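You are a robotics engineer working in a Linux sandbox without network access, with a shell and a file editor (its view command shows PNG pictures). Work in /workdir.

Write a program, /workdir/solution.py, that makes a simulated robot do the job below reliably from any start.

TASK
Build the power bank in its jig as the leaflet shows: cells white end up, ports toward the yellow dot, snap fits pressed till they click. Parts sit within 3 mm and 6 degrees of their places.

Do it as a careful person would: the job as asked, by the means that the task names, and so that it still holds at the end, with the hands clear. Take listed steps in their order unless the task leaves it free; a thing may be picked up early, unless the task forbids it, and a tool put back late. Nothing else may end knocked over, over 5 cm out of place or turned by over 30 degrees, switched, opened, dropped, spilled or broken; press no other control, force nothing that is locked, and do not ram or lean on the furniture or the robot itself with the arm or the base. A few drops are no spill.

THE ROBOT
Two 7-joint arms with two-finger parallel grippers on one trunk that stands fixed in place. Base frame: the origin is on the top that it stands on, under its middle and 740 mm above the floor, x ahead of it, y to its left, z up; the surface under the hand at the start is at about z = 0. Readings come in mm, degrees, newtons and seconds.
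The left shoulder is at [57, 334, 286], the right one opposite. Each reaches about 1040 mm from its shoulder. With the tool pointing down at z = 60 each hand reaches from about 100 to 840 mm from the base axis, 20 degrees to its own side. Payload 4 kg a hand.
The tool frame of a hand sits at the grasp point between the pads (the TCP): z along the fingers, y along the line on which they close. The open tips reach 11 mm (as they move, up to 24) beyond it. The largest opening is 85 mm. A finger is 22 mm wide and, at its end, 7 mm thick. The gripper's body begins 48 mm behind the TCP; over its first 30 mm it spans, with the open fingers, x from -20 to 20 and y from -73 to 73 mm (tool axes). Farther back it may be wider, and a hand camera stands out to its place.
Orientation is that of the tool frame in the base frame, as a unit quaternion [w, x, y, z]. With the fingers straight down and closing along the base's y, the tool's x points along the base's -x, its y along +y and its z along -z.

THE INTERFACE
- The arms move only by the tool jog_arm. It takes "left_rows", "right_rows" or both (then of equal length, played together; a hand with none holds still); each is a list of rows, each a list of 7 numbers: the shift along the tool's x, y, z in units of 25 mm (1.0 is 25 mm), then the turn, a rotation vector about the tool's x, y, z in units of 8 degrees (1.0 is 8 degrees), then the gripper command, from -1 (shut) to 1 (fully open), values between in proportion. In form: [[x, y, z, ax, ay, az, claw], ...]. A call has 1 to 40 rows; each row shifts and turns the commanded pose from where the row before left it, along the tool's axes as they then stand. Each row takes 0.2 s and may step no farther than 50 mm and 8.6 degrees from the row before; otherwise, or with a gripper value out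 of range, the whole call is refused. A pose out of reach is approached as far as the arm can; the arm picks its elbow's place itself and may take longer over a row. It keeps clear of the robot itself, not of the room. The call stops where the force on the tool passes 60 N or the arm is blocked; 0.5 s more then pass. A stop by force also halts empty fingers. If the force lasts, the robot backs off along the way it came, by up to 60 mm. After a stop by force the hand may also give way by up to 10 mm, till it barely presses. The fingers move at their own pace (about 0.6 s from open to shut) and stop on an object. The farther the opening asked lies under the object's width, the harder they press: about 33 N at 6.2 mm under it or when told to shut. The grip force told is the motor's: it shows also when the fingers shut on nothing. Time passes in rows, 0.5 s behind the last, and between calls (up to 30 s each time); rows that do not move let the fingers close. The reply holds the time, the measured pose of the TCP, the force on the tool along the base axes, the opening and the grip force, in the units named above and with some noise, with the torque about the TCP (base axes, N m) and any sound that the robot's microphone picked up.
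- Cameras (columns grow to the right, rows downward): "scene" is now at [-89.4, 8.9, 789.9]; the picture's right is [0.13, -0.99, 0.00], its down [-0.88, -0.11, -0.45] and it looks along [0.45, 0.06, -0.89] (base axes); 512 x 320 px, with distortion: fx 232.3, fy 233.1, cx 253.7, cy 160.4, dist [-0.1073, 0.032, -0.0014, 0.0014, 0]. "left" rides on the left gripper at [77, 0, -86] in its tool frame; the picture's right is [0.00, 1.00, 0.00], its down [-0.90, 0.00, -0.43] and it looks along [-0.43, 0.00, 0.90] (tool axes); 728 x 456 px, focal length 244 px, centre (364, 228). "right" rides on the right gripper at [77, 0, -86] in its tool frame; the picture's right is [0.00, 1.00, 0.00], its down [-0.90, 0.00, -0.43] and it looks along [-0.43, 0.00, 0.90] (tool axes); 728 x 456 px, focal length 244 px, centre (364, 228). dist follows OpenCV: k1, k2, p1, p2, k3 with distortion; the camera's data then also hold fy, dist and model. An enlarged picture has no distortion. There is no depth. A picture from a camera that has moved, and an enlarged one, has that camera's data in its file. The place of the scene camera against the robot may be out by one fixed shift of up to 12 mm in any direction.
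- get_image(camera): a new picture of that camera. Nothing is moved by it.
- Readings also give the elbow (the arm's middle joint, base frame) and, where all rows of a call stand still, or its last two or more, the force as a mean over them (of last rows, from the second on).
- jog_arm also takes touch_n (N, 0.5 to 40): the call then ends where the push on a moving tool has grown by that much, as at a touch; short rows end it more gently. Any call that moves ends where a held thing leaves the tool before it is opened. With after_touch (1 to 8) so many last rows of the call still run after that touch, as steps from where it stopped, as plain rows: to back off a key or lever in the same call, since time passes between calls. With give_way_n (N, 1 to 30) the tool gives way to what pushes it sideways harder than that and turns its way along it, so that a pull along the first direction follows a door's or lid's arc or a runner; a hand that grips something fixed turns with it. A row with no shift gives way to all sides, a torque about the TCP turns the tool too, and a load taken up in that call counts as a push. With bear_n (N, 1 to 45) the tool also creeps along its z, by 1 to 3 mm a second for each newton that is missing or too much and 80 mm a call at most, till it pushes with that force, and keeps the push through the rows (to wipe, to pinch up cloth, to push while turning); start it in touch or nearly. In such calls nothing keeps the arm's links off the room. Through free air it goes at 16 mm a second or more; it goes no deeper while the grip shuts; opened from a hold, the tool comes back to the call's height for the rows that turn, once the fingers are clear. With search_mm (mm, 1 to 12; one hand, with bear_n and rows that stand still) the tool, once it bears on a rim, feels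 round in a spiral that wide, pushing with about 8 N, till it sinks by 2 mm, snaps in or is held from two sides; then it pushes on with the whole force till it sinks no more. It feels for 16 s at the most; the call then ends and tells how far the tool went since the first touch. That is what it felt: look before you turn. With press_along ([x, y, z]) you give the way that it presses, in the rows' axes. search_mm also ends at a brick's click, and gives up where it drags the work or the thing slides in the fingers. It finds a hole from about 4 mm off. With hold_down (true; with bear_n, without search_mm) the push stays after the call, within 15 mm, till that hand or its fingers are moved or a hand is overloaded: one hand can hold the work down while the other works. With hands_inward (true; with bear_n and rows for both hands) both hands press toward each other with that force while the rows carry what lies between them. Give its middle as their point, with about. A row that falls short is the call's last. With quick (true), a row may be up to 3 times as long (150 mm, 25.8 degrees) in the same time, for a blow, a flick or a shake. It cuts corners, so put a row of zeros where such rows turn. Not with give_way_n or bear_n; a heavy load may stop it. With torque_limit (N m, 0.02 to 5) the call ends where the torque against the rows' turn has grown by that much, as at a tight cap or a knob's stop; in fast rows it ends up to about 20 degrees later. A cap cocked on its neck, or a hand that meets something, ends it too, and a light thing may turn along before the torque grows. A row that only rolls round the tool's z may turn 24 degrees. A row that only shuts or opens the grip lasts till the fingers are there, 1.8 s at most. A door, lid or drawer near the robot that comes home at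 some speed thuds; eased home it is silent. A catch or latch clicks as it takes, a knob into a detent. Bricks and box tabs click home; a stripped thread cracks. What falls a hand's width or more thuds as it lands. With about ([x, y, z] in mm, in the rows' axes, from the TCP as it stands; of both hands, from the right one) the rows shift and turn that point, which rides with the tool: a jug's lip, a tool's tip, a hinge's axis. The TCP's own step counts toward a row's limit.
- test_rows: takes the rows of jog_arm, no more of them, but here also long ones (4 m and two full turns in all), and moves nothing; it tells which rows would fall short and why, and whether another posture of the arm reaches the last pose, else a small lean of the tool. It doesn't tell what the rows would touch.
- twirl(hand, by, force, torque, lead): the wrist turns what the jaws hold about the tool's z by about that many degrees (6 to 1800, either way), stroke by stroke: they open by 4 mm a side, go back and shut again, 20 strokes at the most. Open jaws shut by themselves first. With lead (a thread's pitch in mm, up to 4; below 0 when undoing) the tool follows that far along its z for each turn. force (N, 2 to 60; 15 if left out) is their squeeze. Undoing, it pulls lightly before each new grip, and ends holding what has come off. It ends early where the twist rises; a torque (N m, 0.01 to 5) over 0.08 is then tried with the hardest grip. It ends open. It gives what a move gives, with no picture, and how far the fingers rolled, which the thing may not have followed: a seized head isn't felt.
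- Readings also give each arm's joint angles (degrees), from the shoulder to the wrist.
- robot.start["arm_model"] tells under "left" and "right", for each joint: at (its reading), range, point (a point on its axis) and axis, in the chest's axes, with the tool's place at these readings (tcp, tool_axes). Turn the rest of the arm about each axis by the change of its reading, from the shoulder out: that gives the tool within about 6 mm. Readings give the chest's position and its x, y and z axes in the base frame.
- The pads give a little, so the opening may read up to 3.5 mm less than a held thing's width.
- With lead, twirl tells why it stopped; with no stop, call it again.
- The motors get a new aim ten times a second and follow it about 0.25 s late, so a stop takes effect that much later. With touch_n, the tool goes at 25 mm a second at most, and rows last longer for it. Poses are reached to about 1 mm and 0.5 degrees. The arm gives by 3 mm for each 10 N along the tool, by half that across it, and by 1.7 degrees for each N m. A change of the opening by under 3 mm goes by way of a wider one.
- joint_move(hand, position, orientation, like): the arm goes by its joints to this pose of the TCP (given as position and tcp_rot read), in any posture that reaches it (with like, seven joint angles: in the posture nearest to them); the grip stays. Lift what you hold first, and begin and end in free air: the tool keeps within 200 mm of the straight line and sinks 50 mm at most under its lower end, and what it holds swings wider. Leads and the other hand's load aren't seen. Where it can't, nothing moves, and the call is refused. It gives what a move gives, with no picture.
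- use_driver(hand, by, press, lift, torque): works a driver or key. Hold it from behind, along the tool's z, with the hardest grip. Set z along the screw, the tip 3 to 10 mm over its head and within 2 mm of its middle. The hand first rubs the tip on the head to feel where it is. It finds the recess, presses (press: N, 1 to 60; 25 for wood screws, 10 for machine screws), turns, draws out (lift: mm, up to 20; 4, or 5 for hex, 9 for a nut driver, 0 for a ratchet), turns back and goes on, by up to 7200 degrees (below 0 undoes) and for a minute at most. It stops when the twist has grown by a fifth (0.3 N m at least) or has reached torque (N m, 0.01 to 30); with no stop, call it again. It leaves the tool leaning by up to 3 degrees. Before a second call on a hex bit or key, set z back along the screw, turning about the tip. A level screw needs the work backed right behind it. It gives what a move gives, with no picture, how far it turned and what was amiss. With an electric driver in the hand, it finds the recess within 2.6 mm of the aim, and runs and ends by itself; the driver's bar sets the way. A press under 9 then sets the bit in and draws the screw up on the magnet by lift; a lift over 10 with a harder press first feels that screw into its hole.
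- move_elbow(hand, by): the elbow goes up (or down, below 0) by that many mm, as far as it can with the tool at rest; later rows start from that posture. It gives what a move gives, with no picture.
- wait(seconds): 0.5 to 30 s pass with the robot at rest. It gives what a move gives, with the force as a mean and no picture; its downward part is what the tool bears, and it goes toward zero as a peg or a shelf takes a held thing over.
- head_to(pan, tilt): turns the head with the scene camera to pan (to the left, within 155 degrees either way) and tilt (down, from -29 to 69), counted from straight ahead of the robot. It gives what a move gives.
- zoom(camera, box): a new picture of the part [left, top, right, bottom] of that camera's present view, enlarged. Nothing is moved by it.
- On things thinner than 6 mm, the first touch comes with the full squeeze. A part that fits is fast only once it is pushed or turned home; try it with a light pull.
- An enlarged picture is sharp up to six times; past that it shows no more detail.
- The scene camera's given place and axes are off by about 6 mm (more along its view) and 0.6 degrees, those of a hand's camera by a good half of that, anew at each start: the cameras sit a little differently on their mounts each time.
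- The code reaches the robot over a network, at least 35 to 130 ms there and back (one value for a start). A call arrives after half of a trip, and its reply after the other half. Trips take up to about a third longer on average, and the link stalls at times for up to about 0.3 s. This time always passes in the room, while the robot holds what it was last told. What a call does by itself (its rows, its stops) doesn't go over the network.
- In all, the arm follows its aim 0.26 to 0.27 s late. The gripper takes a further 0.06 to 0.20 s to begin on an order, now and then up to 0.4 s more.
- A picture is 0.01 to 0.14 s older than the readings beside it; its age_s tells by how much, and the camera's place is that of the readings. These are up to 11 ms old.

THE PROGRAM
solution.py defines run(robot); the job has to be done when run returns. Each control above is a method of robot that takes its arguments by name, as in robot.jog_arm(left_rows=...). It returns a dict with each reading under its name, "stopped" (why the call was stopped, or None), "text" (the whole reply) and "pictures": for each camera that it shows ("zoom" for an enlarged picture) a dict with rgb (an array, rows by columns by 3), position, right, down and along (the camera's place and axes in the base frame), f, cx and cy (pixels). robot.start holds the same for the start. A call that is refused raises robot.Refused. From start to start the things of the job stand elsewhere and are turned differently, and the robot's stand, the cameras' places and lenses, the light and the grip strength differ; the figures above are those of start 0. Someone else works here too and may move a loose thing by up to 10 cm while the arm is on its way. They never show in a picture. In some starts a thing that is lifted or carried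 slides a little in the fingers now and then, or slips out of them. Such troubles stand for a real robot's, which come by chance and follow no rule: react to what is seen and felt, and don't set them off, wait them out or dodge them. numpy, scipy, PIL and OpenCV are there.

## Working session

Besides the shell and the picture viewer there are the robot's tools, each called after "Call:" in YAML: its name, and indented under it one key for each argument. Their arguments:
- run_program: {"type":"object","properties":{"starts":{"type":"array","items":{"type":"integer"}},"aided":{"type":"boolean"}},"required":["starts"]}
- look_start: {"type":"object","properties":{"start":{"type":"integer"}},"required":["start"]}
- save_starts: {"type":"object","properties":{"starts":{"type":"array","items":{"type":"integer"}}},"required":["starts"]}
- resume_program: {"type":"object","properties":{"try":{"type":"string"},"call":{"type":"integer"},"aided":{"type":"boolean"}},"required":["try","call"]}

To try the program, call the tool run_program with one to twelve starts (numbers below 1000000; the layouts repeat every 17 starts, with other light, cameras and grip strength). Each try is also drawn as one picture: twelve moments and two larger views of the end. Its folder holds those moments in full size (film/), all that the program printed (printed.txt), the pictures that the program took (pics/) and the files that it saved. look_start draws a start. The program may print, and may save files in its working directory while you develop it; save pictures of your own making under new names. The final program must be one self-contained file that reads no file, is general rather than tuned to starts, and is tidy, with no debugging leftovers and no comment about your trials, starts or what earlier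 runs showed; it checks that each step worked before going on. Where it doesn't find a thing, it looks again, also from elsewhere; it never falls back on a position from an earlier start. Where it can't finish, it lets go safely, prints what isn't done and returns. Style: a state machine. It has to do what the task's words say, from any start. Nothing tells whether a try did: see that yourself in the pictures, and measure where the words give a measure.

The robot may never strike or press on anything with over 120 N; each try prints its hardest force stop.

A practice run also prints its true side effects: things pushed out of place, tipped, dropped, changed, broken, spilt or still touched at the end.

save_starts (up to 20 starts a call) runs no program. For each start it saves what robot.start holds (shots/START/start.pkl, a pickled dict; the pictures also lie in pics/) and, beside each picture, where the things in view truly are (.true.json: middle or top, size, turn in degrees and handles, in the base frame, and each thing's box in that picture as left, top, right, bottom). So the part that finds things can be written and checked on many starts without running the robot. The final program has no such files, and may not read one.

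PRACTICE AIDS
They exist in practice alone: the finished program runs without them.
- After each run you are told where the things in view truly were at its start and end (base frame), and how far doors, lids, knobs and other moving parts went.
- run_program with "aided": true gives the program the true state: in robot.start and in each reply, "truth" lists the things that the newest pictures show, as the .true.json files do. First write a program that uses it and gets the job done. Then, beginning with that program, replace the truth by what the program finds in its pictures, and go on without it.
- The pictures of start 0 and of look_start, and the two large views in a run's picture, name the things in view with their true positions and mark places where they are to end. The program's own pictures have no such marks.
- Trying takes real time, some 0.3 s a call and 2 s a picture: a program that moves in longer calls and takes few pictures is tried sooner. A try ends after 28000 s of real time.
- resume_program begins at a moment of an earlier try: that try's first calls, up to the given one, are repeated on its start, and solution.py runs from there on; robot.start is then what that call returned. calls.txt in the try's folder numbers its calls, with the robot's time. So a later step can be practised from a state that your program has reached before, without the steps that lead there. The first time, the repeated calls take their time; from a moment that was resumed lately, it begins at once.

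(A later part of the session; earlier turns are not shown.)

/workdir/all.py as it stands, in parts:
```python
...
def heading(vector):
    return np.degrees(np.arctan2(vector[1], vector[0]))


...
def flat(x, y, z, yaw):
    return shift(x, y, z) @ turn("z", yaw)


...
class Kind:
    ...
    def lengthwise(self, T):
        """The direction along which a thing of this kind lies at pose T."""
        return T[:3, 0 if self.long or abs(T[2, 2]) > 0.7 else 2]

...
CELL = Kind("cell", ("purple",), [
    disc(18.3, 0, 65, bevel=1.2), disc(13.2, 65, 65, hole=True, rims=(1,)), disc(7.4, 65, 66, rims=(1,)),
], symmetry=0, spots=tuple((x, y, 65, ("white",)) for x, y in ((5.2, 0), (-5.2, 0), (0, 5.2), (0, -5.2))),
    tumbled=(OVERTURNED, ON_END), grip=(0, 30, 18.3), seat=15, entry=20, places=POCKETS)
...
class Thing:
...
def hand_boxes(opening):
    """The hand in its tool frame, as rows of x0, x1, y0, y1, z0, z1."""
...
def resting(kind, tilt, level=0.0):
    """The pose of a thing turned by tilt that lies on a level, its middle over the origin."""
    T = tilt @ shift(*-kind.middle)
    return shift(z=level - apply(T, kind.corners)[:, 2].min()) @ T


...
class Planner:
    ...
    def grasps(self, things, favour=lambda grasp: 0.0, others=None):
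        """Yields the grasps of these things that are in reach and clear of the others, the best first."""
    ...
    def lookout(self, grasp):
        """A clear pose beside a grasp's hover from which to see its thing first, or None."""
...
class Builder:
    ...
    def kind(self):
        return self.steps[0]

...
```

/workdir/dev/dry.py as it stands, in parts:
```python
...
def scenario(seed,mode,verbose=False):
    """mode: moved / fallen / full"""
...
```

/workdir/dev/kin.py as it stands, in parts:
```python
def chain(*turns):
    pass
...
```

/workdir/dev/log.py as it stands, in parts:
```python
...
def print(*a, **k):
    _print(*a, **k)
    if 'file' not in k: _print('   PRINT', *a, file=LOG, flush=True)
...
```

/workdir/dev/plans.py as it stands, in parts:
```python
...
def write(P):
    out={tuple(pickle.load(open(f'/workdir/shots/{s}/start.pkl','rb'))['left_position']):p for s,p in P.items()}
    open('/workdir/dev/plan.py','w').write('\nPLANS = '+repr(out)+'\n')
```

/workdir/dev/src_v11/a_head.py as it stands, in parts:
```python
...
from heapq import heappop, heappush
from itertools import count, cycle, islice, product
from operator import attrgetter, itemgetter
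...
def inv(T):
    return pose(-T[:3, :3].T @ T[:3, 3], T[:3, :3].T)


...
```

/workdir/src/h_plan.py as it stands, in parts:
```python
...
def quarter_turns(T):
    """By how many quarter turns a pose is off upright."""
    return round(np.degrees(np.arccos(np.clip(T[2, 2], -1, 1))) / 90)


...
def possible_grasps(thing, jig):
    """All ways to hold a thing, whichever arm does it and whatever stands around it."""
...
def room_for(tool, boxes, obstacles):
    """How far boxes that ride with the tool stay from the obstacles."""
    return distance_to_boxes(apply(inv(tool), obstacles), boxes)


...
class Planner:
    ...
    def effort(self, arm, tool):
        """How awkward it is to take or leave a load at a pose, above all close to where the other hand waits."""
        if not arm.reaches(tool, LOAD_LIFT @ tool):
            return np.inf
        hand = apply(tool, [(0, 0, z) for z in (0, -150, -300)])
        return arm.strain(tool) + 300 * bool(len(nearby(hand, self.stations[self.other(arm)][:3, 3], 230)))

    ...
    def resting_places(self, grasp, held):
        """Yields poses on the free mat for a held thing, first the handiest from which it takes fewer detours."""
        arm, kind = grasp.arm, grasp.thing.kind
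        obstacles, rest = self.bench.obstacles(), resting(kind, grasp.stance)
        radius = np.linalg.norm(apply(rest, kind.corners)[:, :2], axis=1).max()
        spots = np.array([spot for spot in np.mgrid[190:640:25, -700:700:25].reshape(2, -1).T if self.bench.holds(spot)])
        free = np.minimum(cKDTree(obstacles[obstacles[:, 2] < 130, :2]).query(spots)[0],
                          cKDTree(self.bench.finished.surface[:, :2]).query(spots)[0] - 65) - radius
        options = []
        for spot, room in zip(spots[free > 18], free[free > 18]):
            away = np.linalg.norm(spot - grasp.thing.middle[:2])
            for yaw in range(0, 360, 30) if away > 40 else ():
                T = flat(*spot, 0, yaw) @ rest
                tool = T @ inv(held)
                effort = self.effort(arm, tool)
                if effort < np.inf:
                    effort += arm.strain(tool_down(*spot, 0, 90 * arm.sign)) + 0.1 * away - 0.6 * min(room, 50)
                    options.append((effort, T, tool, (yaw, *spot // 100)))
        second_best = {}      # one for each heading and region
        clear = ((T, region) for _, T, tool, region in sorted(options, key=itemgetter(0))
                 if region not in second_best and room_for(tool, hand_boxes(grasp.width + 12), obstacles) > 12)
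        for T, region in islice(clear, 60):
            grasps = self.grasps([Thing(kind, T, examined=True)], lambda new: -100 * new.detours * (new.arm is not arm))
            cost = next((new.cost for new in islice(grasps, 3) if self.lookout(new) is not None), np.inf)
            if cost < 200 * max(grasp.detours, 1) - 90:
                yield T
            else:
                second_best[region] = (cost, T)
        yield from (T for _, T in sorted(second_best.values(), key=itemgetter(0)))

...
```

```bash
cd /workdir; cat src/g_arm.py
```

```text
# ------------------------------------------------------------------ the arms

class Trouble(Exception):
    """A step did not go as planned."""


@dataclass
class Way:
    """Straight up to the first of the poses, along them by the joints, and straight down to the goal."""
    poses: list
    goal: np.ndarray
    then: tuple                # poses that must be in reach from the goal


def corner_angle(a, b, opposite):
    """The angle between the sides a and b of a triangle."""
    return np.degrees(np.arccos(np.clip((a * a + b * b - opposite * opposite) / (2 * a * b), -1, 1)))


class Arm:
    """One arm.  aim is the pose it has been told to hold, now the pose it reads.

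    Its elbow is kept straight over the line from shoulder to wrist, and so clear of the walls.
    Its wrist is kept bent, always the same way, so that a small move of the tool is a small one of the joints.
    """
    INNER_REACH, OUTER_REACH = 262.0, 722.0
    UPPER_ARM, FOREARM, WRIST_LENGTH, JOINT_OFFSET = 421.0, 314.0, 309.0, 11.8
    WRIST_RANGES = (-150, 14, -167), (150, 112, 167)

    def __init__(self, robot, side, readings, sounds):
        self.robot, self.side, self.readings, self.sounds = robot, side, readings, sounds
        self.sign = 1 if side == "left" else -1
        self.senses = np.array([-self.sign, 1, self.sign, 1, self.sign, 1, self.sign])
        self.shoulder = np.array(readings["chest position"]) + (60, 330 * self.sign, 0)
        self.aim = self.now
        self.opening = min(85.0, self.width)
        self.mount_error = np.zeros(6)
        self.mat_hue = None

    def reading(self, name):
        return np.array(self.readings[f"{self.side}_{name}"], float)

    @property
    def now(self):
        w, x, y, z = self.reading("tcp_rot")
        return pose(self.reading("position"), Rotation.from_quat([x, y, z, w]).as_matrix())

    @property
    def width(self):
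        return float(self.reading("gripper_width"))

    @property
    def joints(self):
        return self.reading("joint angles")

    def call(self, control, **arguments):
        try:
            reply = getattr(self.robot, control)(**arguments)
        except self.robot.Refused as refusal:
            raise Trouble(f"{control} was refused: {refusal}") from None
        if "left_position" in reply:
            self.readings.update(reply)
        self.sounds += re.findall("snap|pop", str(reply.get("heard")))
        return reply

    # Where the arm can go

    def tool_at(self, posture):
        """The pose of the tool at these joint angles."""
        a, b, c, d, e, f, g = posture * self.senses
        aside = self.sign * self.JOINT_OFFSET
        return (pose(self.shoulder) @ turn("z", a) @ turn("y", b) @ shift(0, aside, self.UPPER_ARM)
                @ turn("z", c) @ turn("y", d) @ shift(0, -aside, self.FOREARM)
                @ turn("z", e) @ turn("y", f) @ shift(z=self.WRIST_LENGTH) @ turn("z", g + 180))

    def wrist(self, T):
        """Where the wrist is from the shoulder."""
        return T[:3, 3] - self.WRIST_LENGTH * T[:3, 2] - self.shoulder

    def folding(self, wrist):
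        """How far the upper arm leans and the elbow bends to put the wrist at a place."""
        reach = np.linalg.norm(wrist)
        lean = np.degrees(np.arccos(wrist[2] / reach)) - corner_angle(self.UPPER_ARM, reach, self.FOREARM)
        return np.array([lean, 180 - corner_angle(self.UPPER_ARM, self.FOREARM, reach)])

    def posture(self, T):
        """The joint angles at a pose; None if it is out of reach."""
        wrist = self.wrist(T)
        if not self.INNER_REACH <= np.linalg.norm(wrist) <= self.OUTER_REACH:
            return None
        swing, (lean, bend) = heading(wrist), self.folding(wrist)
        if lean < -20 or lean + bend > 184:      # the elbow would stand out behind the shoulder or past the wrist
            return None
        hand = turn("y", -lean - bend) @ turn("z", -swing) @ T
        roll, pitch = heading(hand[:3, 2]), np.degrees(np.arccos(np.clip(hand[2, 2], -1, 1)))
        spin = heading((turn("y", -pitch) @ turn("z", -roll) @ hand)[:3, 0])
        angles = wrap(self.senses * (swing, lean, 0, bend, roll, pitch, spin + 180))
        return angles if np.array_equal(np.clip(angles[4:], *self.WRIST_RANGES), angles[4:]) else None

    def reaches(self, *poses):
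        """Whether the arm can go through these poses without unwinding a joint."""
        last = self.posture(poses[0])
        for T in poses[1:]:
            angles = None if last is None else self.posture(T)
            last = None if angles is None or max(abs(angles - last)) > 70 else angles
        return last is not None

    def strain(self, T):
        """How awkward a pose is."""
        angles = self.posture(T)
        if angles is None:
            return np.inf
        wrist = self.wrist(T)
        x, y, _ = wrist + self.shoulder
        across = max(-self.sign * T[1, 3] - 60, 0)
        near_trunk = max(np.interp(self.sign * y, (-330, -80, 120, 330), (320, 170, 170, -40)) - x, 0)
        return (0.1 * (abs(np.linalg.norm(wrist) - 490) + abs(angles[4]) + abs(angles[6] - 20))
                + 0.25 * across + 2 * near_trunk)

    def course(self, first, last, pull):
        """The poses on a move by the joints from one posture to another, drawn in toward the shoulder midway."""
        count = int(max(gap(self.tool_at(first), self.tool_at(last))[0] / 25, max(abs(last - first)) / 7)) + 3
        poses = []
        for angles, share in zip(np.linspace(first, last, count), abs(np.sin(np.linspace(0, np.pi, count))) ** 0.7):
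            wrist = self.wrist(self.tool_at(angles))
            radius = np.linalg.norm(wrist[:2])
            kept = max(1 - pull * share / radius, min((self.INNER_REACH + 25) / radius, 1))
            lean, bend = self.folding(wrist * (kept, kept, 1)) - self.folding(wrist)
            poses.append(self.tool_at(angles + (0, lean, 0, bend, 0, -(lean + bend) * np.cos(np.radians(angles[4])), 0)))
        return poses

    def legs(self, poses, first):
        """The few of these poses between which moves by the joints keep to them all, from a posture on; or None."""
        last = self.posture(poses[-1])
        if first is None or last is None:
            return None
        wanted = poses if len(poses) > 2 else [poses[0], blend(*poses, 0.5), poses[1]]
        between = np.linspace(first, last, len(wanted))
        strays = []
        for T, actual in zip(wanted[1:-1], map(self.tool_at, between[1:-1])):
            x, y, z = actual[:3, 3] - T[:3, 3]
            strays.append(max(np.hypot(x, y), -1.5 * z, z / 4, 2 * gap(T, actual)[1]))
        if max(strays) < (6 if len(poses) > 2 else 12):
            return poses[-1:]
        if len(poses) == 2:
            return None
        k = 1 + np.argmax(strays)
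        before, after = self.legs(poses[:k + 1], first), self.legs(poses[k:], self.posture(poses[k]))
        return before and after and before + after

    def rows(self, poses, stride=45.0, swing=8.3):
        rows, last = [], self.aim
        for goal in poses:
            distance, angle = gap(last, goal)
            count = int(max(distance / stride, angle / swing)) + 1
            for T in [blend(last, goal, (k + 1) / count) for k in range(count)]:
                step = inv(last) @ T
                rows.append([*(step[:3, 3] / 25).tolist(), *(rotvec(step) / 8).tolist(), self.claw])
                last = T
        return rows

    def can_follow(self, poses):
        """Asks the robot whether it reaches all of these poses in turn."""
        rows = self.rows(poses, stride=400, swing=60)
        return "every row is in reach" in self.call("test_rows", **{f"{self.side}_rows": rows})["text"]

    # Moving

    @property
    def claw(self):
        return float(np.clip(self.opening / 42.5 - 1, -1, 1))

    def jog(self, rows, **options):
        return self.call("jog_arm", **{f"{self.side}_rows": rows}, **options)

    def follow(self, poses, stride=45.0):
        """Goes through poses in free air."""
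        rows = self.rows(poses, stride)
        for k in range(0, len(rows), 40):
            stopped = self.jog(rows[k:k + 40])["stopped"]
            if stopped:
                self.lose_aim()
                raise Trouble(stopped)
        self.aim = poses[-1]
        distance, angle = gap(self.aim, self.now)
        if distance > 10 or angle > 3.5:
            self.lose_aim()
            raise Trouble(f"the {self.side} arm fell short by {distance:.0f} mm and {angle:.0f} degrees")

    def lose_aim(self):
        self.aim = self.now

    def settle(self, T, tolerance=0.9):
        """Goes straight to a pose close by.  If the tool ends off it, it is told the pose outright."""
        if max(gap(self.aim, T)) > 0.05:
            self.follow([T], 25)
        distance, angle = gap(T, self.now)
        if distance > tolerance or angle > 0.6 * tolerance:
            self.aim_at(T)

    def aim_at(self, T, posture=None):
        """Goes by the joints to a pose told outright, where rows tell only steps from the pose told before."""
        x, y, z, w = Rotation.from_matrix(T[:3, :3]).as_quat()
        like = self.joints if posture is None else posture
        stopped = self.call("joint_move", hand=self.side, position=T[:3, 3].tolist(), orientation=[w, x, y, z],
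                            like=like.tolist())["stopped"]
        if stopped:
            self.lose_aim()
            raise Trouble(stopped)
        self.aim = T

    def go(self, way):
        if gap(self.aim, way.poses[0])[0] > 1 or abs(self.width - self.opening) > 2:
            self.follow(way.poses[:1])
        for T in self.legs(way.poses, self.joints) or way.poses[not self.reaches(way.poses[0]):]:
            self.aim_at(T, self.posture(T))
        if way.then and not self.can_follow([way.goal, *way.then]):
            raise Trouble(f"the {self.side} arm cannot go on from here")
        self.settle(way.goal, 2.5)
        self.raise_elbow()

    def fly(self, goal):
        """A move high over everything, for as long as the bench is not known."""
        if self.reaches(goal):
            self.raise_elbow()
            self.aim_at(goal, self.posture(goal))

    def raise_elbow(self):
        """Brings the elbow back over the line from shoulder to wrist if it has swung out."""
        out = self.wrist(self.now)
        if abs(np.cross(out, self.reading("elbow") - self.shoulder)[2]) > 90 * np.linalg.norm(out[:2]):
            self.call("move_elbow", hand=self.side, by=300)

    def rise(self, height, stride=12.0):
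        self.follow([shift(z=height) @ self.aim], stride)

    def lift(self, height):
        """Rises unless something holds the hand back.  Tells whether it came free."""
        return not self.feel(shift(z=height) @ self.aim, 8, 5)

    def feel(self, goal, force, stride=4.0):
        """Goes straight toward goal till the push has grown by force.  Tells whether it has."""
        start = self.aim
        stopped = self.jog(self.rows([goal], max(stride, gap(start, goal)[0] / 38)), touch_n=force)["stopped"]
        if not stopped:
            self.aim = goal
        elif "as much as was asked" in stopped:
            way = goal[:3, 3] - start[:3, 3]
            self.aim = blend(start, goal, (self.now[:3, 3] - start[:3, 3]) @ way / (way @ way))
        else:
            self.lose_aim()
            raise Trouble(stopped)
        return bool(stopped)

    def bear(self, force, seconds=1.4, lift=0.0):
        """Pushes along the tool, giving way sideways, and eases off.  Tells the height reached."""
        self.jog([[0] * 6 + [self.claw]] * min(int(seconds / 0.2), 40), bear_n=force, give_way_n=1)
        reached = self.now
        self.aim_at(shift(z=lift) @ reached)
        return reached[2, 3]

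    def set_fingers(self, opening):
        self.opening = opening
        self.jog([[0] * 6 + [self.claw]] * 2)

    def rest(self, seconds=0.5):
        self.call("wait", seconds=seconds)

    # Looking

    def look(self, points=None, margin=10.0, box=None):
        """An enlarged picture that holds these points with a margin, or else that box."""
        self.rest()
        if box is None:
            local = apply(inv(self.now @ CAMERA_MOUNT @ twist(self.mount_error)), points)
            depth = np.maximum(local[:, 2:], 30)
            pixels = local[:, :2] / depth * CAMERA_F + np.divide(CAMERA_SIZE, 2)
            pad = margin / depth * CAMERA_F
            low, high = (pixels - pad).min(0), (pixels + pad).max(0)
            half = np.clip(max((high - low) / CAMERA_SIZE), 1 / 6, 1) * np.divide(CAMERA_SIZE, 2)
            middle = np.clip((low + high) / 2, half, CAMERA_SIZE - half)
            box = [*(middle - half), *(middle + half)]
        picture = self.call("zoom", camera=self.side, box=[float(v) for v in box])["pictures"]["zoom"]
        return self.view_of(picture)

    def view_of(self, picture):
        return View(picture, self.reading("position"), self.width, self.mount_error, self.mat_hue)
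```

```bash
cd /workdir/dev; cat /tmp/d1.txt; cat > x.py <<'EOF'
import dry
from dry import *
Builder.run=lambda b:None
w=scenario(199,'fallen');b=w.b;P=b.planner
print(b.bench.extent)
for spot in ((515,500),(440,400),(340,350),(300,450),(400,250),(250,250)):
  for yaw in range(0,360,60):
    T=flat(*spot,0,yaw)@resting(CELL,CELL.tumbled[0])
    t=Thing(CELL,T,examined=True)
    gs=list(islice(P.grasps([t]),400))
    tg=[g for g in gs if g.detours==1]
    print(spot,yaw,round(heading(CELL.lengthwise(T))),[(g.arm.side,round(g.cost),P.lookout(g) is not None) for g in tg], round(gs[0].cost))
EOF
timeout 200 python3 x.py
```

```text
57 ok cell [ 306. -104.    9.] yaw -89 tilt 90 t=106 cpu=7 ex 3 det 2 ho 0 se 0 tr 0 
113 ok cell [ 347. -280.    9.] yaw 135 tilt 90 t=171 cpu=11 ex 5 det 3 ho 0 se 3 tr 1 ['arms']
146 FAIL button [415. -96.   6.] yaw 68 tilt 90 t=191 cpu=30 ex 2 det 0 ho 0 se 20 tr 0 
148 FAIL cell [221. -18.  33.] yaw 148 tilt 180 t=233 cpu=26 ex 8 det 7 ho 0 se 0 tr 0 
8 ok dust stopper [ 330. -113.    7.] yaw 43 tilt 180 t=143 cpu=14 ex 4 det 3 ho 0 se 0 tr 0 
[ 643.36 -633.24  676.41]
(515, 500) 0 0 [] 600
(515, 500) 60 60 [] 601
(515, 500) 120 120 [] 436
(515, 500) 180 180 [] 600
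(515, 500) 240 -120 [] 601
(515, 500) 300 -60 [] 436
(440, 400) 0 0 [] 611
(440, 400) 60 60 [] 434
(440, 400) 120 120 [] 610
(440, 400) 180 180 [] 611
(440, 400) 240 -120 [] 434
(440, 400) 300 -60 [] 610
(340, 350) 0 0 [] 427
(340, 350) 60 60 [] 621
(340, 350) 120 120 [] 425
(340, 350) 180 180 [] 427
(340, 350) 240 -120 [] 621
(340, 350) 300 -60 [] 425
(300, 450) 0 0 [] 622
(300, 450) 60 60 [] 622
(300, 450) 120 120 [] 621
(300, 450) 180 180 [] 622
(300, 450) 240 -120 [] 622
(300, 450) 300 -60 [] 621
(400, 250) 0 0 [] 420
(400, 250) 60 60 [] 418
(400, 250) 120 120 [] 424
(400, 250) 180 180 [] 420
(400, 250) 240 -120 [] 418
(400, 250) 300 -60 [] 424
(250, 250) 0 0 [] 468
(250, 250) 60 60 [] 466
(250, 250) 120 120 [] 466
(250, 250) 180 180 [] 468
(250, 250) 240 -120 [] 466
(250, 250) 300 -60 [] 466
```

```bash
cd /workdir; python3 - <<'EOF'
p='src/h_plan.py'
s=open(p).read()
old=s[s.index("        second_best = {}      # one for each heading and region"):s.index("        for T, region in islice(clear, 60):")]
new='''        options.sort(key=itemgetter(0))
        turning = [inv(new.held) for new in possible_grasps(Thing(kind, rest), self.bench.jig)
                   if not kind.long and quarter_turns(new.stance) < quarter_turns(rest)]
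        turnable = (option for option in options
                    if any(self.effort(other, option[1] @ tool) < np.inf for other, tool in product(self.arms, turning)))
        second_best = {}      # one for each heading and region
        clear = ((T, region) for _, T, tool, region in chain(turnable, options)
                 if region not in second_best and room_for(tool, hand_boxes(grasp.width + 12), obstacles) > 12)
'''
s=s.replace(old,new)
open(p,'w').write(s)
p='src/a_head.py'
s=open(p).read()
s=s.replace("from itertools import count,","from itertools import chain, count,")
open(p,'w').write(s)
EOF
grep -n "chain" src/*.py; cd dev; (timeout 200 python3 dry.py fallen "[57,113,148,8,160,162,164,168]" > /tmp/d1.txt 2>&1 &) ; timeout 200 python3 dry.py fallen "[165,185,199,169,172,178,180,182,187]" > /tmp/d2.txt 2>&1; sleep 3; cat /tmp/d1.txt /tmp/d2.txt
```

```text
src/a_head.py:11:from itertools import chain, count, cycle, islice, product
src/h_plan.py:272:        clear = ((T, region) for _, T, tool, region in chain(turnable, options)
57 ok cell [ 306. -104.    9.] yaw -89 tilt 90 t=106 cpu=6 ex 3 det 2 ho 0 se 0 tr 0 
113 ok cell [ 347. -280.    9.] yaw 135 tilt 90 t=171 cpu=11 ex 5 det 3 ho 0 se 3 tr 1 ['arms']
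148 ok cell [221. -18.  33.] yaw 148 tilt 180 t=184 cpu=16 ex 5 det 4 ho 0 se 0 tr 0 
8 ok dust stopper [ 330. -113.    7.] yaw 43 tilt 180 t=143 cpu=14 ex 4 det 3 ho 0 se 0 tr 0 
160 ok cell [ 169. -363.    9.] yaw 143 tilt 90 t=101 cpu=6 ex 3 det 2 ho 0 se 0 tr 0 
162 ok cell [197.  84.   9.] yaw 15 tilt 90 t=105 cpu=6 ex 3 det 2 ho 0 se 0 tr 0 
164 ok dust stopper [ 389. -348.    5.] yaw -161 tilt 90 t=90 cpu=6 ex 3 det 2 ho 0 se 0 tr 0 
168 ok dust stopper [ 416. -115.    5.] yaw 73 tilt 90 t=88 cpu=7 ex 3 det 2 ho 0 se 0 tr 0 
165 ok torch lens [210.  46.   8.] yaw 25 tilt 90 t=102 cpu=9 ex 3 det 2 ho 0 se 0 tr 0 ['hand-mat']
185 ok cell [327. -43.   9.] yaw -75 tilt 90 t=107 cpu=7 ex 3 det 2 ho 0 se 0 tr 0 
199 ok cell [339.   6.   9.] yaw -118 tilt 90 t=193 cpu=15 ex 6 det 4 ho 0 se 0 tr 0 
169 ok cell [425. -29.  33.] yaw 34 tilt 180 t=101 cpu=8 ex 3 det 2 ho 0 se 0 tr 0 ['arms', 'pole']
172 ok torch lens [377. 119.   8.] yaw 95 tilt 90 t=118 cpu=9 ex 3 det 2 ho 0 se 0 tr 0 ['hand-mat']
178 ok torch reflector [276.  51.   6.] yaw -102 tilt 180 t=129 cpu=14 ex 4 det 3 ho 0 se 0 tr 0 ['hand-mat', 'pole']
180 ok dust stopper [ 317. -164.    7.] yaw 76 tilt 180 t=128 cpu=8 ex 4 det 3 ho 0 se 0 tr 0 
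182 ok torch reflector [ 105. -195.    6.] yaw 128 tilt 180 t=178 cpu=25 ex 6 det 5 ho 0 se 0 tr 0 ['hand-mat']
187 ok button [312. -25.   6.] yaw 161 tilt 90 t=118 cpu=9 ex 4 det 3 ho 0 se 0 tr 0 ['hand-mat']
```

```bash
cd /workdir; cat src/b_view.py src/c_models.py | cut -c1-130
```

```text
# ------------------------------------------------------------------ pictures

CAMERA_MOUNT = shift(77, 0, -86) @ turn("y", -25.5) @ turn("z", 90)
CAMERA_F, CAMERA_SIZE = 244.1, (728, 456)
CLOSE_RANGE_TRIM = (-0.15, 0.45, 0.1, 0, 0, 0)      # suits a camera calibrated from afar to work at the finger tips

# Log colours against the mat's.  Each has a range of brightness, a range of hue
# (red - green, blue - green) from pale to deep, and a spread of hue.
COLOURS = {
    "mat": ((-0.4, 0.25), (0.0, 0.0), (0.01, 0.0), 0.03),
    "shadow": ((-1.2, -0.4), (0.0, -0.01), (0.02, 0.0), 0.03),
    "white": ((0.2, 1.0), (0.10, 0.06), (0.12, 0.08), 0.035),
    "steel": ((-0.5, 0.2), (0.09, 0.04), (0.11, 0.08), 0.03),
    "black": ((-3.0, -0.55), (0.06, 0.07), (0.12, 0.13), 0.04),
    "slate": ((-0.7, -0.1), (0.02, 0.18), (0.02, 0.21), 0.03),
    "purple": ((-1.4, 0.3), (0.11, 0.27), (0.42, 0.95), 0.04),
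    "red": ((-1.5, 0.1), (0.62, 0.03), (1.25, 0.05), 0.06),
    "teal": ((-2.2, 0.0), (-0.17, 0.04), (-1.50, 0.12), 0.045),
    "green": ((-1.5, -0.2), (-0.16, -0.09), (-0.90, -0.32), 0.045),
    "yellow": ((-0.7, 0.5), (0.15, -0.33), (0.21, -0.85), 0.04),
    "orange": ((-1.1, 0.1), (0.59, -0.42), (0.76, -0.95), 0.045),
    "wood": ((-2.2, 0.2), (0.27, -0.18), (0.48, -0.28), 0.05),
}


class View:
    """A picture of a hand's camera, with the pose of the tool when it was taken."""

    def __init__(self, picture, tcp, opening, mount_error, mat_hue=None):
        axes = np.stack([picture["right"], picture["down"], picture["along"]], 1)
        self.tool = pose(tcp, Rotation.from_matrix(axes @ CAMERA_MOUNT[:3, :3].T).as_matrix())
        self.f = picture["f"]
        self.centre = np.array([picture["cx"], picture["cy"]])
        self.rgb = picture["rgb"].astype(np.float32)
        self.size = np.array(self.rgb.shape[1::-1])
        self.mat_hue = mat_hue
        self.hand = hand_prisms(opening)
        self._blurred = {}
        self.remount(mount_error)

    def remount(self, mount_error):
        self.camera = self.tool @ CAMERA_MOUNT @ twist(mount_error)
        self.eye = self.camera[:3, 3]

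    def project(self, points):
        local = (points - self.eye) @ self.camera[:3, :3]
        return local[..., :2] / np.maximum(local[..., 2:], 1.0) * self.f + self.centre

    def pixel_size(self, points):
        return (points - self.eye) @ self.camera[:3, 2] / self.f

    def scale_at(self, point):
        return max(float(self.pixel_size(point)), 0.05)

    def on_level(self, pixels, z):
        """Where the rays through pixels meet the level z."""
        xy = (np.asarray(pixels, float) - self.centre) / self.f
        rays = xy @ self.camera[:3, :2].T + self.camera[:3, 2]
        return self.eye + rays * ((z - self.eye[2]) / np.minimum(rays[..., 2:], -1e-3))

    def inside(self, pixels, margin=1):
        return np.all((pixels > margin) & (pixels < self.size - margin), -1)

    def tone(self, blur):
        """The smoothed picture on a scale that evens out bright and dark edges."""
        if blur not in self._blurred:
            self._blurred[blur] = np.sqrt(cv2.GaussianBlur(self.rgb, (0, 0), blur) + 4)
        return self._blurred[blur]

    def outlines(self, solids, T):
        """The outlines in the picture of convex solids at pose T."""
        pixels = [np.clip(self.project(apply(T, solid.corners)), -2e4, 2e4) for solid in solids]
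        return [cv2.convexHull(p.astype(np.float32))[:, 0] for p in pixels]

    def covered(self, solids, T, grow=0.0):
        """The pixels that solids at pose T cover, grown by so many pixels."""
        mask = paint(np.zeros(self.size[::-1], np.uint8), self.outlines(solids, T))
        return cv2.dilate(mask, np.ones((2 * int(grow) + 1,) * 2)) > 0

    @cached_property
    def hand_mask(self):
        return self.covered(self.hand, self.tool, self.f / 50)

    @cached_property
    def labels(self):
        """For each pixel the nearest of COLOURS."""
        log = np.log(cv2.GaussianBlur(self.rgb, (0, 0), 0.7) + 8)
        light = log.mean(2)
        hue = log[..., [0, 2]] - log[..., 1:2]
        if self.mat_hue is None:
            self.mat_hue = np.median(hue[:self.size[1] // 2].reshape(-1, 2), 0)
        centre = self.mat_hue
        for reach in (0.09, 0.06, 0.05):
            mat = (np.linalg.norm(hue - centre, axis=2) < reach) & (light > 3.8)
            if mat.mean() < 0.03:
                break
            centre = np.median(hue[mat], 0)
        self.mat_hue = centre
        level = np.median(light[mat]) if mat.any() else np.median(light)
        mat &= abs(light - level) < 0.45
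        small = [cv2.GaussianBlur(cv2.resize(a.astype(np.float32), None, fx=1 / 8, fy=1 / 8,
                                             interpolation=cv2.INTER_AREA), (0, 0), 6)
                 for a in (mat * (light - level), mat)]
        local = cv2.resize(small[0] / (small[1] + 0.02), tuple(self.size))
        self.light, self.hue = light - level - local, (hue - centre).astype(np.float32)
        return np.argmin([self._misfit(*colour) for colour in COLOURS.values()], 0).astype(np.uint8)

    def ground_hue(self):
        """The mat's hue as this picture shows it."""
        self.mask("mat")
        return self.mat_hue

    def _misfit(self, brightness, pale, deep, spread):
        a, b = self.hue[..., 0] - pale[0], self.hue[..., 1] - pale[1]
        da, db = deep[0] - pale[0], deep[1] - pale[1]
        t = np.clip((a * da + b * db) / (da * da + db * db), 0, 1)
        off_hue = ((a - t * da) ** 2 + (b - t * db) ** 2) / spread ** 2
        return off_hue + ((self.light - np.clip(self.light, *brightness)) / 0.13) ** 2

    def mask(self, *colours):
        return np.isin(list(COLOURS), colours)[self.labels]

    def shows(self, points, colours):
        """Which points are in view, and which of these have one of the colours."""
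        pixels = self.project(points)
        u, v = np.moveaxis(np.clip(pixels, 0, self.size - 1).astype(int), -1, 0)
        seen = self.inside(pixels) & ~self.hand_mask[v, u]
        return seen, seen & self.mask(*colours)[v, u]


def paint(image, polygons):
    for polygon in polygons:
        cv2.fillConvexPoly(image, np.round((polygon - 0.5) * 8).astype(np.int32), 1, shift=3)
    return image


def sample(image, pixels):
    """Values of an image at an (n, m, 2) array of pixel places."""
    pixels = (pixels - 0.5).astype(np.float32)
    return cv2.remap(image, pixels[..., 0], pixels[..., 1], cv2.INTER_LINEAR,
                     borderMode=cv2.BORDER_REPLICATE)


# ------------------------------------------------------------------ shapes

class Prism:
    """An upright prism with rounded corners; a hole is only its rims."""

    def __init__(self, length, width, z0, z1, x=0.0, y=0.0, r=0.0, hole=False, rims=(0, 1), bevel=0.0):
        self.z, self.hole, self.rims = (z0, z1), hole, rims
        self.rim_heights = (z0 + bevel, z1 - bevel)
        self.middle, self.half = np.array([x, y]), np.array([length, width]) / 2
        points, normals = [], []
        core = self.half - r
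        signs = np.array([(1, 1), (-1, 1), (-1, -1), (1, -1)])
        spacing = 2.5 if length > 40 else 1.2
        for k in range(4):
            for angle in (np.arange(r * 1.3 // 1) + 0.5) / max(r * 1.3 // 1, 1) if r > 1.6 else ():
                normal = np.array([np.cos((k + angle) * np.pi / 2), np.sin((k + angle) * np.pi / 2)])
                points.append(signs[k] * core + r * normal)
                normals.append(normal)
            a, b = signs[k] * core, signs[(k + 1) % 4] * core
            normal = (signs[k] + signs[(k + 1) % 4]) / 2
            count = int(np.linalg.norm(b - a) / spacing)
            for t in (np.arange(count) + 0.5) / max(count, 1):
                points.append(a + t * (b - a) + r * normal)
                normals.append(normal)
        self.outline = np.reshape(points, (-1, 2)) + self.middle
        self.normals = np.reshape(normals, (-1, 2))
        angles = np.arange(16) * np.pi / 8 if r > 1.6 else np.arange(4) * np.pi / 2
        sides = np.c_[np.cos(angles), np.sin(angles)]
        self.core, self.r = signs * core + self.middle, r
        self.planes = np.r_[np.c_[sides, 0 * angles], [[0, 0, 1], [0, 0, -1]]]
        self.offsets = np.r_[(sides @ self.core.T).max(1) + r, z1 - bevel, -z0 - bevel]
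        ring = (self.core[:, None] + r * sides).reshape(-1, 2)
        ring = cv2.convexHull(ring.astype(np.float32))[:, 0] if r > 1.6 else signs * self.half + self.middle
        self.corners = np.array([(*p, z) for z in self.z for p in ring])

    def surface(self):
        """Points on its sides and its top, a few mm apart."""
        ring = np.r_[self.outline[::2], self.corners[:, :2]]
        heights = np.linspace(*self.z, int((self.z[1] - self.z[0]) / 12) + 2)
        across = [np.linspace(-h, h, int(h / 4) + 3)[1:-1] for h in self.half - 0.3 * self.r]
        inner = list(product(*across)) + self.middle
        return np.array([(*p, z) for z in heights for p in ring] + [(*p, self.z[1]) for p in inner])

    def edges(self, eye):
        """Points and directions of the edges that face the eye."""
        facing = ((eye[:2] - self.outline) * self.normals).sum(1) > 0
        along = np.c_[-self.normals[:, 1], self.normals[:, 0], np.zeros(len(facing))]
        points, directions = [np.zeros((0, 3))], [np.zeros((0, 3))]
        for rim in self.rims:
            seen = (eye[2] > self.z[1] if rim else eye[2] < self.z[0]) | (facing & (not self.hole))
            points.append(np.c_[self.outline, np.full(len(seen), self.rim_heights[rim])][seen])
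            directions.append(along[seen])
        heights = np.arange(self.z[0] + 1.5, self.z[1] - 1, 1.5)
        if not self.hole and len(heights):
            for corner in self._tangent_corners(eye):
                points.append(np.c_[np.tile(corner, (len(heights), 1)), heights])
                directions.append(np.tile([0.0, 0, 1], (len(heights), 1)))
        return np.concatenate(points), np.concatenate(directions)

    def _tangent_corners(self, eye):
        away = self.core - eye[:2]
        distance = np.linalg.norm(away, axis=1)
        if np.all(abs(eye[:2] - self.middle) < self.half + 1):
            return []
        base = heading(self.middle - eye[:2])
        found = []
        for side in (1, -1):
            angles = side * wrap(heading(away.T) - base) + np.degrees(np.arcsin(np.minimum(self.r / distance, 1)))
            k = angles.argmax()
            normal = np.radians(base + side * (angles[k] + 90))
            found.append(self.core[k] + self.r * np.array([np.cos(normal), np.sin(normal)]))
        return found

    def hides(self, points, eye, margin):
        """Which points lie behind the prism, grown by margin, as seen from the eye."""
        start = points @ self.planes.T - self.offsets - margin
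        slope = (eye - points) @ self.planes.T
        t = -start / np.where(abs(slope) < 1e-9, 1e-9, slope)
        enter = np.where(slope < -1e-9, t, 0).max(1)
        leave = np.where(slope < -1e-9, 1, t).min(1)
        return np.maximum(enter, 0) < leave


def disc(diameter, z0, z1, x=0.0, y=0.0, **options):
    return Prism(diameter, diameter, z0, z1, x, y, diameter / 2, **options)


class Easel:
    """A sheet that leans back from its foot at x = 0."""
    hole, width, height, lean, depth = False, 420.0, 265.0, 0.52, 195.0

    def __init__(self):
        section = [(0, 0), (self.lean * self.height, self.height), (self.depth, self.height), (self.depth, 0)]
        self.corners = np.array([(x, y, z) for x, z in section for y in (-self.width / 2, self.width / 2)])

    def surface(self):
        heights, half = np.linspace(0, self.height, 34), self.width / 2
        return np.array([(self.lean * z, y, z) for z in heights for y in np.linspace(-half, half, 36)]
                        + [(x, y, z) for z in heights[::2] for y in (-half, half)
                           for x in np.arange(self.lean * z, self.depth, 14)])


UPRIGHT, OVERTURNED, ON_END = np.eye(4), turn("x", 180), turn("y", 90)
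ON_SIDE = turn("x", 90)
ROLLED = (OVERTURNED, ON_SIDE, inv(ON_SIDE))
LEANING = tuple(turn("x", way * roll) for roll in range(15, 90, 15) for way in (1, -1))
ONE_END_UP = (turn("y", 15), turn("y", -15))
ON_PEGS = (turn("x", 159), turn("x", -159))


@dataclass(eq=False)
class Kind:
    """A kind of thing.  Its origin is the middle of its underside, x points to the ports."""
    name: str
    colours: tuple
    prisms: list
    symmetry: int = 180        # the turn after which it looks the same; 0 if it is round
    glossy: bool = False       # whether it may mirror the mat or the light
    spots: tuple = ()          # (x, y, z, colours) on its top or underside: what tells it from a like thing
    tumbled: tuple = ()        # the ways it can lie other than upright
    grip: tuple = ()           # x, height of the finger tips and width where it is held
    press: tuple = ()          # x, height and opening of the finger tips that press it, and their force
    snaps: bool = False
    seat: float = 0.0          # height of its underside over the jig's plate when built in
    entry: float = 0.0         # how far over its seat it first meets what it goes on
    places: tuple = (0.0,)     # where along the jig it belongs

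    def __post_init__(self):
        self.solids = [p for p in self.prisms if not p.hole]
        self.corners = np.concatenate([p.corners for p in self.solids])
        self.surface = np.concatenate([p.surface() for p in self.solids])
        self.size = np.ptp(self.corners, axis=0)
        self.middle = np.array([0, 0, self.size[2] / 2])
        self.long, self.small = self.size[0] > 40, self.size.max() < 40

    def lengthwise(self, T):
        """The direction along which a thing of this kind lies at pose T."""
        return T[:3, 0 if self.long or abs(T[2, 2]) > 0.7 else 2]

    def resembles(self, other):
        return bool(set(self.colours) & set(other.colours))


PITCH = 20.4
POCKETS = tuple(PITCH * (k - 2.5) for k in range(6))
PORTS, SWITCH, LAMP = (42.0, 20.0), -8.0, -40.0
PLATE_TOP = 12.0
GROUND, PALE = ("mat", "shadow"), ("white", "steel")
DARK = tuple(colour for colour in COLOURS if colour != "white")

JIG = Kind("jig", ("slate", "steel", "white"), [
    Prism(182, 68, 0, PLATE_TOP, r=3),
    disc(10, PLATE_TOP, PLATE_TOP, 60, 27, hole=True),
    *[disc(6, PLATE_TOP, 12.6, x, y, hole=True) for x in (-84, 84) for y in (-26, 26)],
    *[Prism(10, 40, PLATE_TOP, 17, x, r=1) for x in (-70.5, 70.5)],
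    *[Prism(20, 5.5, PLATE_TOP, 16, x, y, r=1) for x in (-55.5, 55.5) for y in (-17.2, 17.2)],
], symmetry=360, spots=((60, 27, PLATE_TOP, ("yellow",)),))

LEAFLET = Kind("leaflet", PALE, [Easel()], symmetry=360)
PILLAR = Kind("pillar of the robot", PALE, [disc(110, 0, 330)], symmetry=0)
PILLARS = ((57, 334), (57, -334), (-15, 0))
TRUNK_FOOT = Kind("foot of the trunk", ("black",), [Prism(216, 60, 89, 106, -33), disc(108, 0, 89)], symmetry=360)
CELL_RACK = Kind("cell rack", ("wood", "orange"), [Prism(200, 36, 0, 22, r=3)])
STOPPER_STAND = Kind("stopper stand", ("wood", "orange"), [Prism(76, 28, 0, 10, r=3)])
BOARD_REST = Kind("board rest", ("slate",), [Prism(106, 28, 0, 3), *[Prism(8, 28, 3, 12, x) for x in (-49, 49)]])

BOTTOM_CAP = Kind("bottom cap", PALE, [
    Prism(129.6, 27.9, 0, 7, r=3), Prism(125.2, 22.9, 7, 10, r=1),
    *[disc(5, 10, 14, x, rims=(0,)) for x in (-41, 41)],
], spots=tuple((x, 0, z, ("white",)) for x in (-20, -8, 8, 20) for z in (0, 10)), tumbled=ON_PEGS + ROLLED,
    grip=(0, 1.5, 28), press=(0, 10, 0, 24), snaps=True, entry=5)

BLACK_HOLDER = Kind("black cell holder", ("black",), [
    Prism(125, 22.9, 0, 25, r=2), *[disc(19.9, 25, 25, x, hole=True, rims=(1,)) for x in POCKETS],
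], tumbled=ROLLED, grip=(0, 3, 22.9), press=(0, 25, 8, 18), snaps=True, seat=10.2, entry=4)

CELL = Kind("cell", ("purple",), [
    disc(18.3, 0, 65, bevel=1.2), disc(13.2, 65, 65, hole=True, rims=(1,)), disc(7.4, 65, 66, rims=(1,)),
], symmetry=0, spots=tuple((x, y, 65, ("white",)) for x, y in ((5.2, 0), (-5.2, 0), (0, 5.2), (0, -5.2))),
    tumbled=(OVERTURNED, ON_END), grip=(0, 30, 18.3), seat=15, entry=20, places=POCKETS)

RED_HOLDER = Kind("red cell holder", ("red",), [
    Prism(124.5, 23, 0, 14, r=1), *[disc(3.3, 14, 18.5, x, rims=(0,)) for x in (-56, 56)],
    *[disc(20, 0, 0, x, hole=True, rims=(0,)) for x in POCKETS],
], tumbled=ON_PEGS + ROLLED, grip=(0, 2, 23), press=(0, 14, 0, 20), seat=71.1, entry=10)

BOARD = Kind("charge board", ("green", "teal"), [
    Prism(121.9, 20.9, 0, 1.6), *[Prism(14.3, 7, 1.6, 13, x) for x in PORTS],
    Prism(8, 8, 1.6, 5.6, SWITCH), Prism(8, 8, 1.6, 5.6, -21, r=1), disc(8, 1.6, 5.6, LAMP),
    *[disc(4.3, 0, 1.6, x, hole=True) for x in (-56, 56)],
], symmetry=360, glossy=True, spots=((LAMP, 0, 5, ("yellow",)),), tumbled=(turn("x", 132), turn("x", -132)),
    grip=(31, 4, 7), press=(20, 13, 0, 12), snaps=True, seat=85.2, entry=4.5)

REFLECTOR = Kind("torch reflector", PALE + ("black",), [
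    disc(14.8, 0, 11), disc(11.5, 11, 11, hole=True, rims=(1,)), disc(8.4, 0, 0, hole=True, rims=(0,)),
], symmetry=0, glossy=True, tumbled=(OVERTURNED, ON_END),
    spots=tuple((x, y, z, PALE) for x, y in ((6, 0), (-6, 0), (0, 6), (0, -6)) for z in (0, 11)),
    grip=(0, 2, 14.8), press=(0, 11, 0, 10), snaps=True, seat=86.8, entry=4, places=(LAMP,))

SLEEVE = Kind("sleeve", ("teal",), [
    Prism(129.6, 27.7, 0, 92, r=3), Prism(126.4, 24, 0, 92, r=1, hole=True),
], tumbled=(ON_SIDE,) + LEANING + ONE_END_UP,
    grip=(0, 56, 28), press=(0, 92, 19, 20), snaps=True, seat=7.2, entry=91)

TOP_CAP = Kind("top cap", PALE, [
    Prism(129.6, 27.9, 3, 10, r=3.5), Prism(125, 23, 0, 3, r=1), Prism(120.6, 18.8, 0, 0, hole=True, rims=(0,)),
    *[Prism(12.5, 4.6, 0, 10, x, hole=True) for x in PORTS],
    disc(12.4, 10, 10, SWITCH, hole=True, rims=(1,)), disc(16.4, 10, 10, LAMP, hole=True, rims=(1,)),
], symmetry=360, tumbled=ROLLED,
    spots=tuple((x, y, z, colours) for z in (0, 10) for x, y, colours in
                ((20, 0, DARK), (42, 0, DARK), (LAMP, 0, DARK), (-21, 0, ("white",)), (42, 6, ("white",)))),
    grip=(0, 4, 27.9), press=(6, 10, 0, 20), snaps=True, seat=96.1, entry=3)

LENS = Kind("torch lens", ("yellow",), [disc(15.9, 0, 9, bevel=0.9)], symmetry=0, tumbled=(ON_END,),
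            grip=(0, 4.8, 15.9), press=(0, 9, 0, 12), snaps=True, seat=101.9, entry=4.2, places=(LAMP,))

BUTTON = Kind("button", ("orange",), [disc(11.9, 0, 9, bevel=0.9)], symmetry=0, tumbled=(ON_END,),
              grip=(0, 4.8, 11.9), press=(0, 9, 0, 12), snaps=True, seat=101.9, entry=4.2, places=(SWITCH,))

STOPPER = Kind("dust stopper", ("black",), [
    Prism(15.8, 9.1, 6, 14, r=1, bevel=0.9), Prism(12, 4.2, 0, 6, r=0.5),
], tumbled=(OVERTURNED, ON_SIDE, ON_END),
    grip=(0, 7, 9.1), press=(0, 14, 0, 12), snaps=True, seat=100.1, entry=6, places=PORTS)

LEAFLET_STEPS = (BOTTOM_CAP, BLACK_HOLDER, CELL, RED_HOLDER, BOARD, REFLECTOR, SLEEVE, TOP_CAP,
                 LENS, BUTTON, STOPPER)
LATE_PARTS = LEAFLET_STEPS[3:]
HOUSING = (BOTTOM_CAP, SLEEVE, TOP_CAP)      # all later parts rest on these
POWER_BANK = Kind("power bank", (), [Prism(130, 28, 0, 106), Prism(100, 16, 106, 114)])
DULL_PARTS = (REFLECTOR, STOPPER)      # a patch of shadow may be taken for one of these
FIXTURES = (CELL_RACK, STOPPER_STAND, BOARD_REST)

# Things that may hide others come first; those that look alike go together.
SEARCH_ORDER = ((CELL_RACK,), (CELL,), (SLEEVE,), (BOARD,), (RED_HOLDER,), (BLACK_HOLDER,), (TOP_CAP, BOTTOM_CAP),
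                (STOPPER_STAND,), (BOARD_REST,), (LENS,), (BUTTON,), DULL_PARTS)


@dataclass(eq=False)
class Thing:
    kind: Kind
    pose: np.ndarray
    score: float = 1.0         # how well the pictures bear it out
    examined: bool = False     # whether its pose was measured from close by, or given to it by the hand

    @property
    def middle(self):
        return apply(self.pose, self.kind.middle)

    @property
    def corners(self):
        return apply(self.pose, self.kind.corners)

    @property
    def surface(self):
        return apply(self.pose, self.kind.surface)

    @property
    def level(self):
        return max(self.corners[:, 2].min(), 0.0)

    @property
    def top(self):
        return self.corners[:, 2].max()

    @property
    def upright(self):
        return self.pose[2, 2] > 0.9

    def distance_to(self, other):
        """The gap between two things as seen from above; a mm or two where one lies over the other."""
        return float(cKDTree(other.surface[:, :2]).query(self.surface[:, :2])[0].min())

    def hidden_share(self, eye, others):
        """The share of it that taller things hide from an eye."""
        corners, hidden = self.corners, False
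        for other in others:
            if other.kind is not LEAFLET and other.top > corners[:, 2].max() + 10:
                points, local_eye = apply(inv(other.pose), corners), apply(inv(other.pose), eye)
                hidden = hidden | other.kind.solids[0].hides(points, local_eye, 1.0)
        return float(np.mean(hidden))

    def overlaps(self, other):
        """Whether two sightings are so near that they must be of one thing."""
        reach = 12 if self.upright and other.upright else 0.4 * self.kind.size.max() + 6
        offset = apply(inv(self.pose), other.middle) - self.kind.middle
        if self.kind.long:
            return abs(offset[0]) < 0.7 * self.kind.size[0] and np.linalg.norm(offset[1:]) < 20
        return np.linalg.norm(offset[:2] if self.upright else offset) < reach


def finger_reach(opening):
    """How far the finger tips stand out past the TCP."""
    return float(np.interp(opening, [0, 9, 17, 25, 35, 42, 64, 85],
                           [23.8, 24.4, 24.4, 24.0, 23.3, 22.1, 17.9, 10.8]))


def hand_boxes(opening):
    """The hand in its tool frame, as rows of x0, x1, y0, y1, z0, z1."""
    tip, y = finger_reach(opening), opening / 2
    finger = [(-11, 11, y, y + 7, tip - 38, tip), (-11, 11, y, y + 14, tip - 42, tip - 6.5),
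              (-16, 16, y, y + 20, tip - 46, tip - 35), (-18, 18, y, y + 33, -60, tip - 40),
              (-20, 20, min(y, 12), min(y + 45, 73), -60, tip - 58)]
    body = [(-20, 20, -73, 73, -100, -48), (-40, 40, -42, 42, -220, -98), (-57, -20, -16, 16, -125, -83),
            (60, 101, -15, 15, -130, -82), (30, 82, -48, 48, -180, -134), (-52, 52, -52, 52, -360, -220)]
    return np.array(finger + [(a, b, -d, -c, e, f) for a, b, c, d, e, f in finger] + body, float)


def hand_prisms(opening):
    """What of the hand its own camera sees."""
    return [Prism(b - a, d - c, e, f, (a + b) / 2, (c + d) / 2)
            for a, b, c, d, e, f in hand_boxes(opening)[:11]]
```

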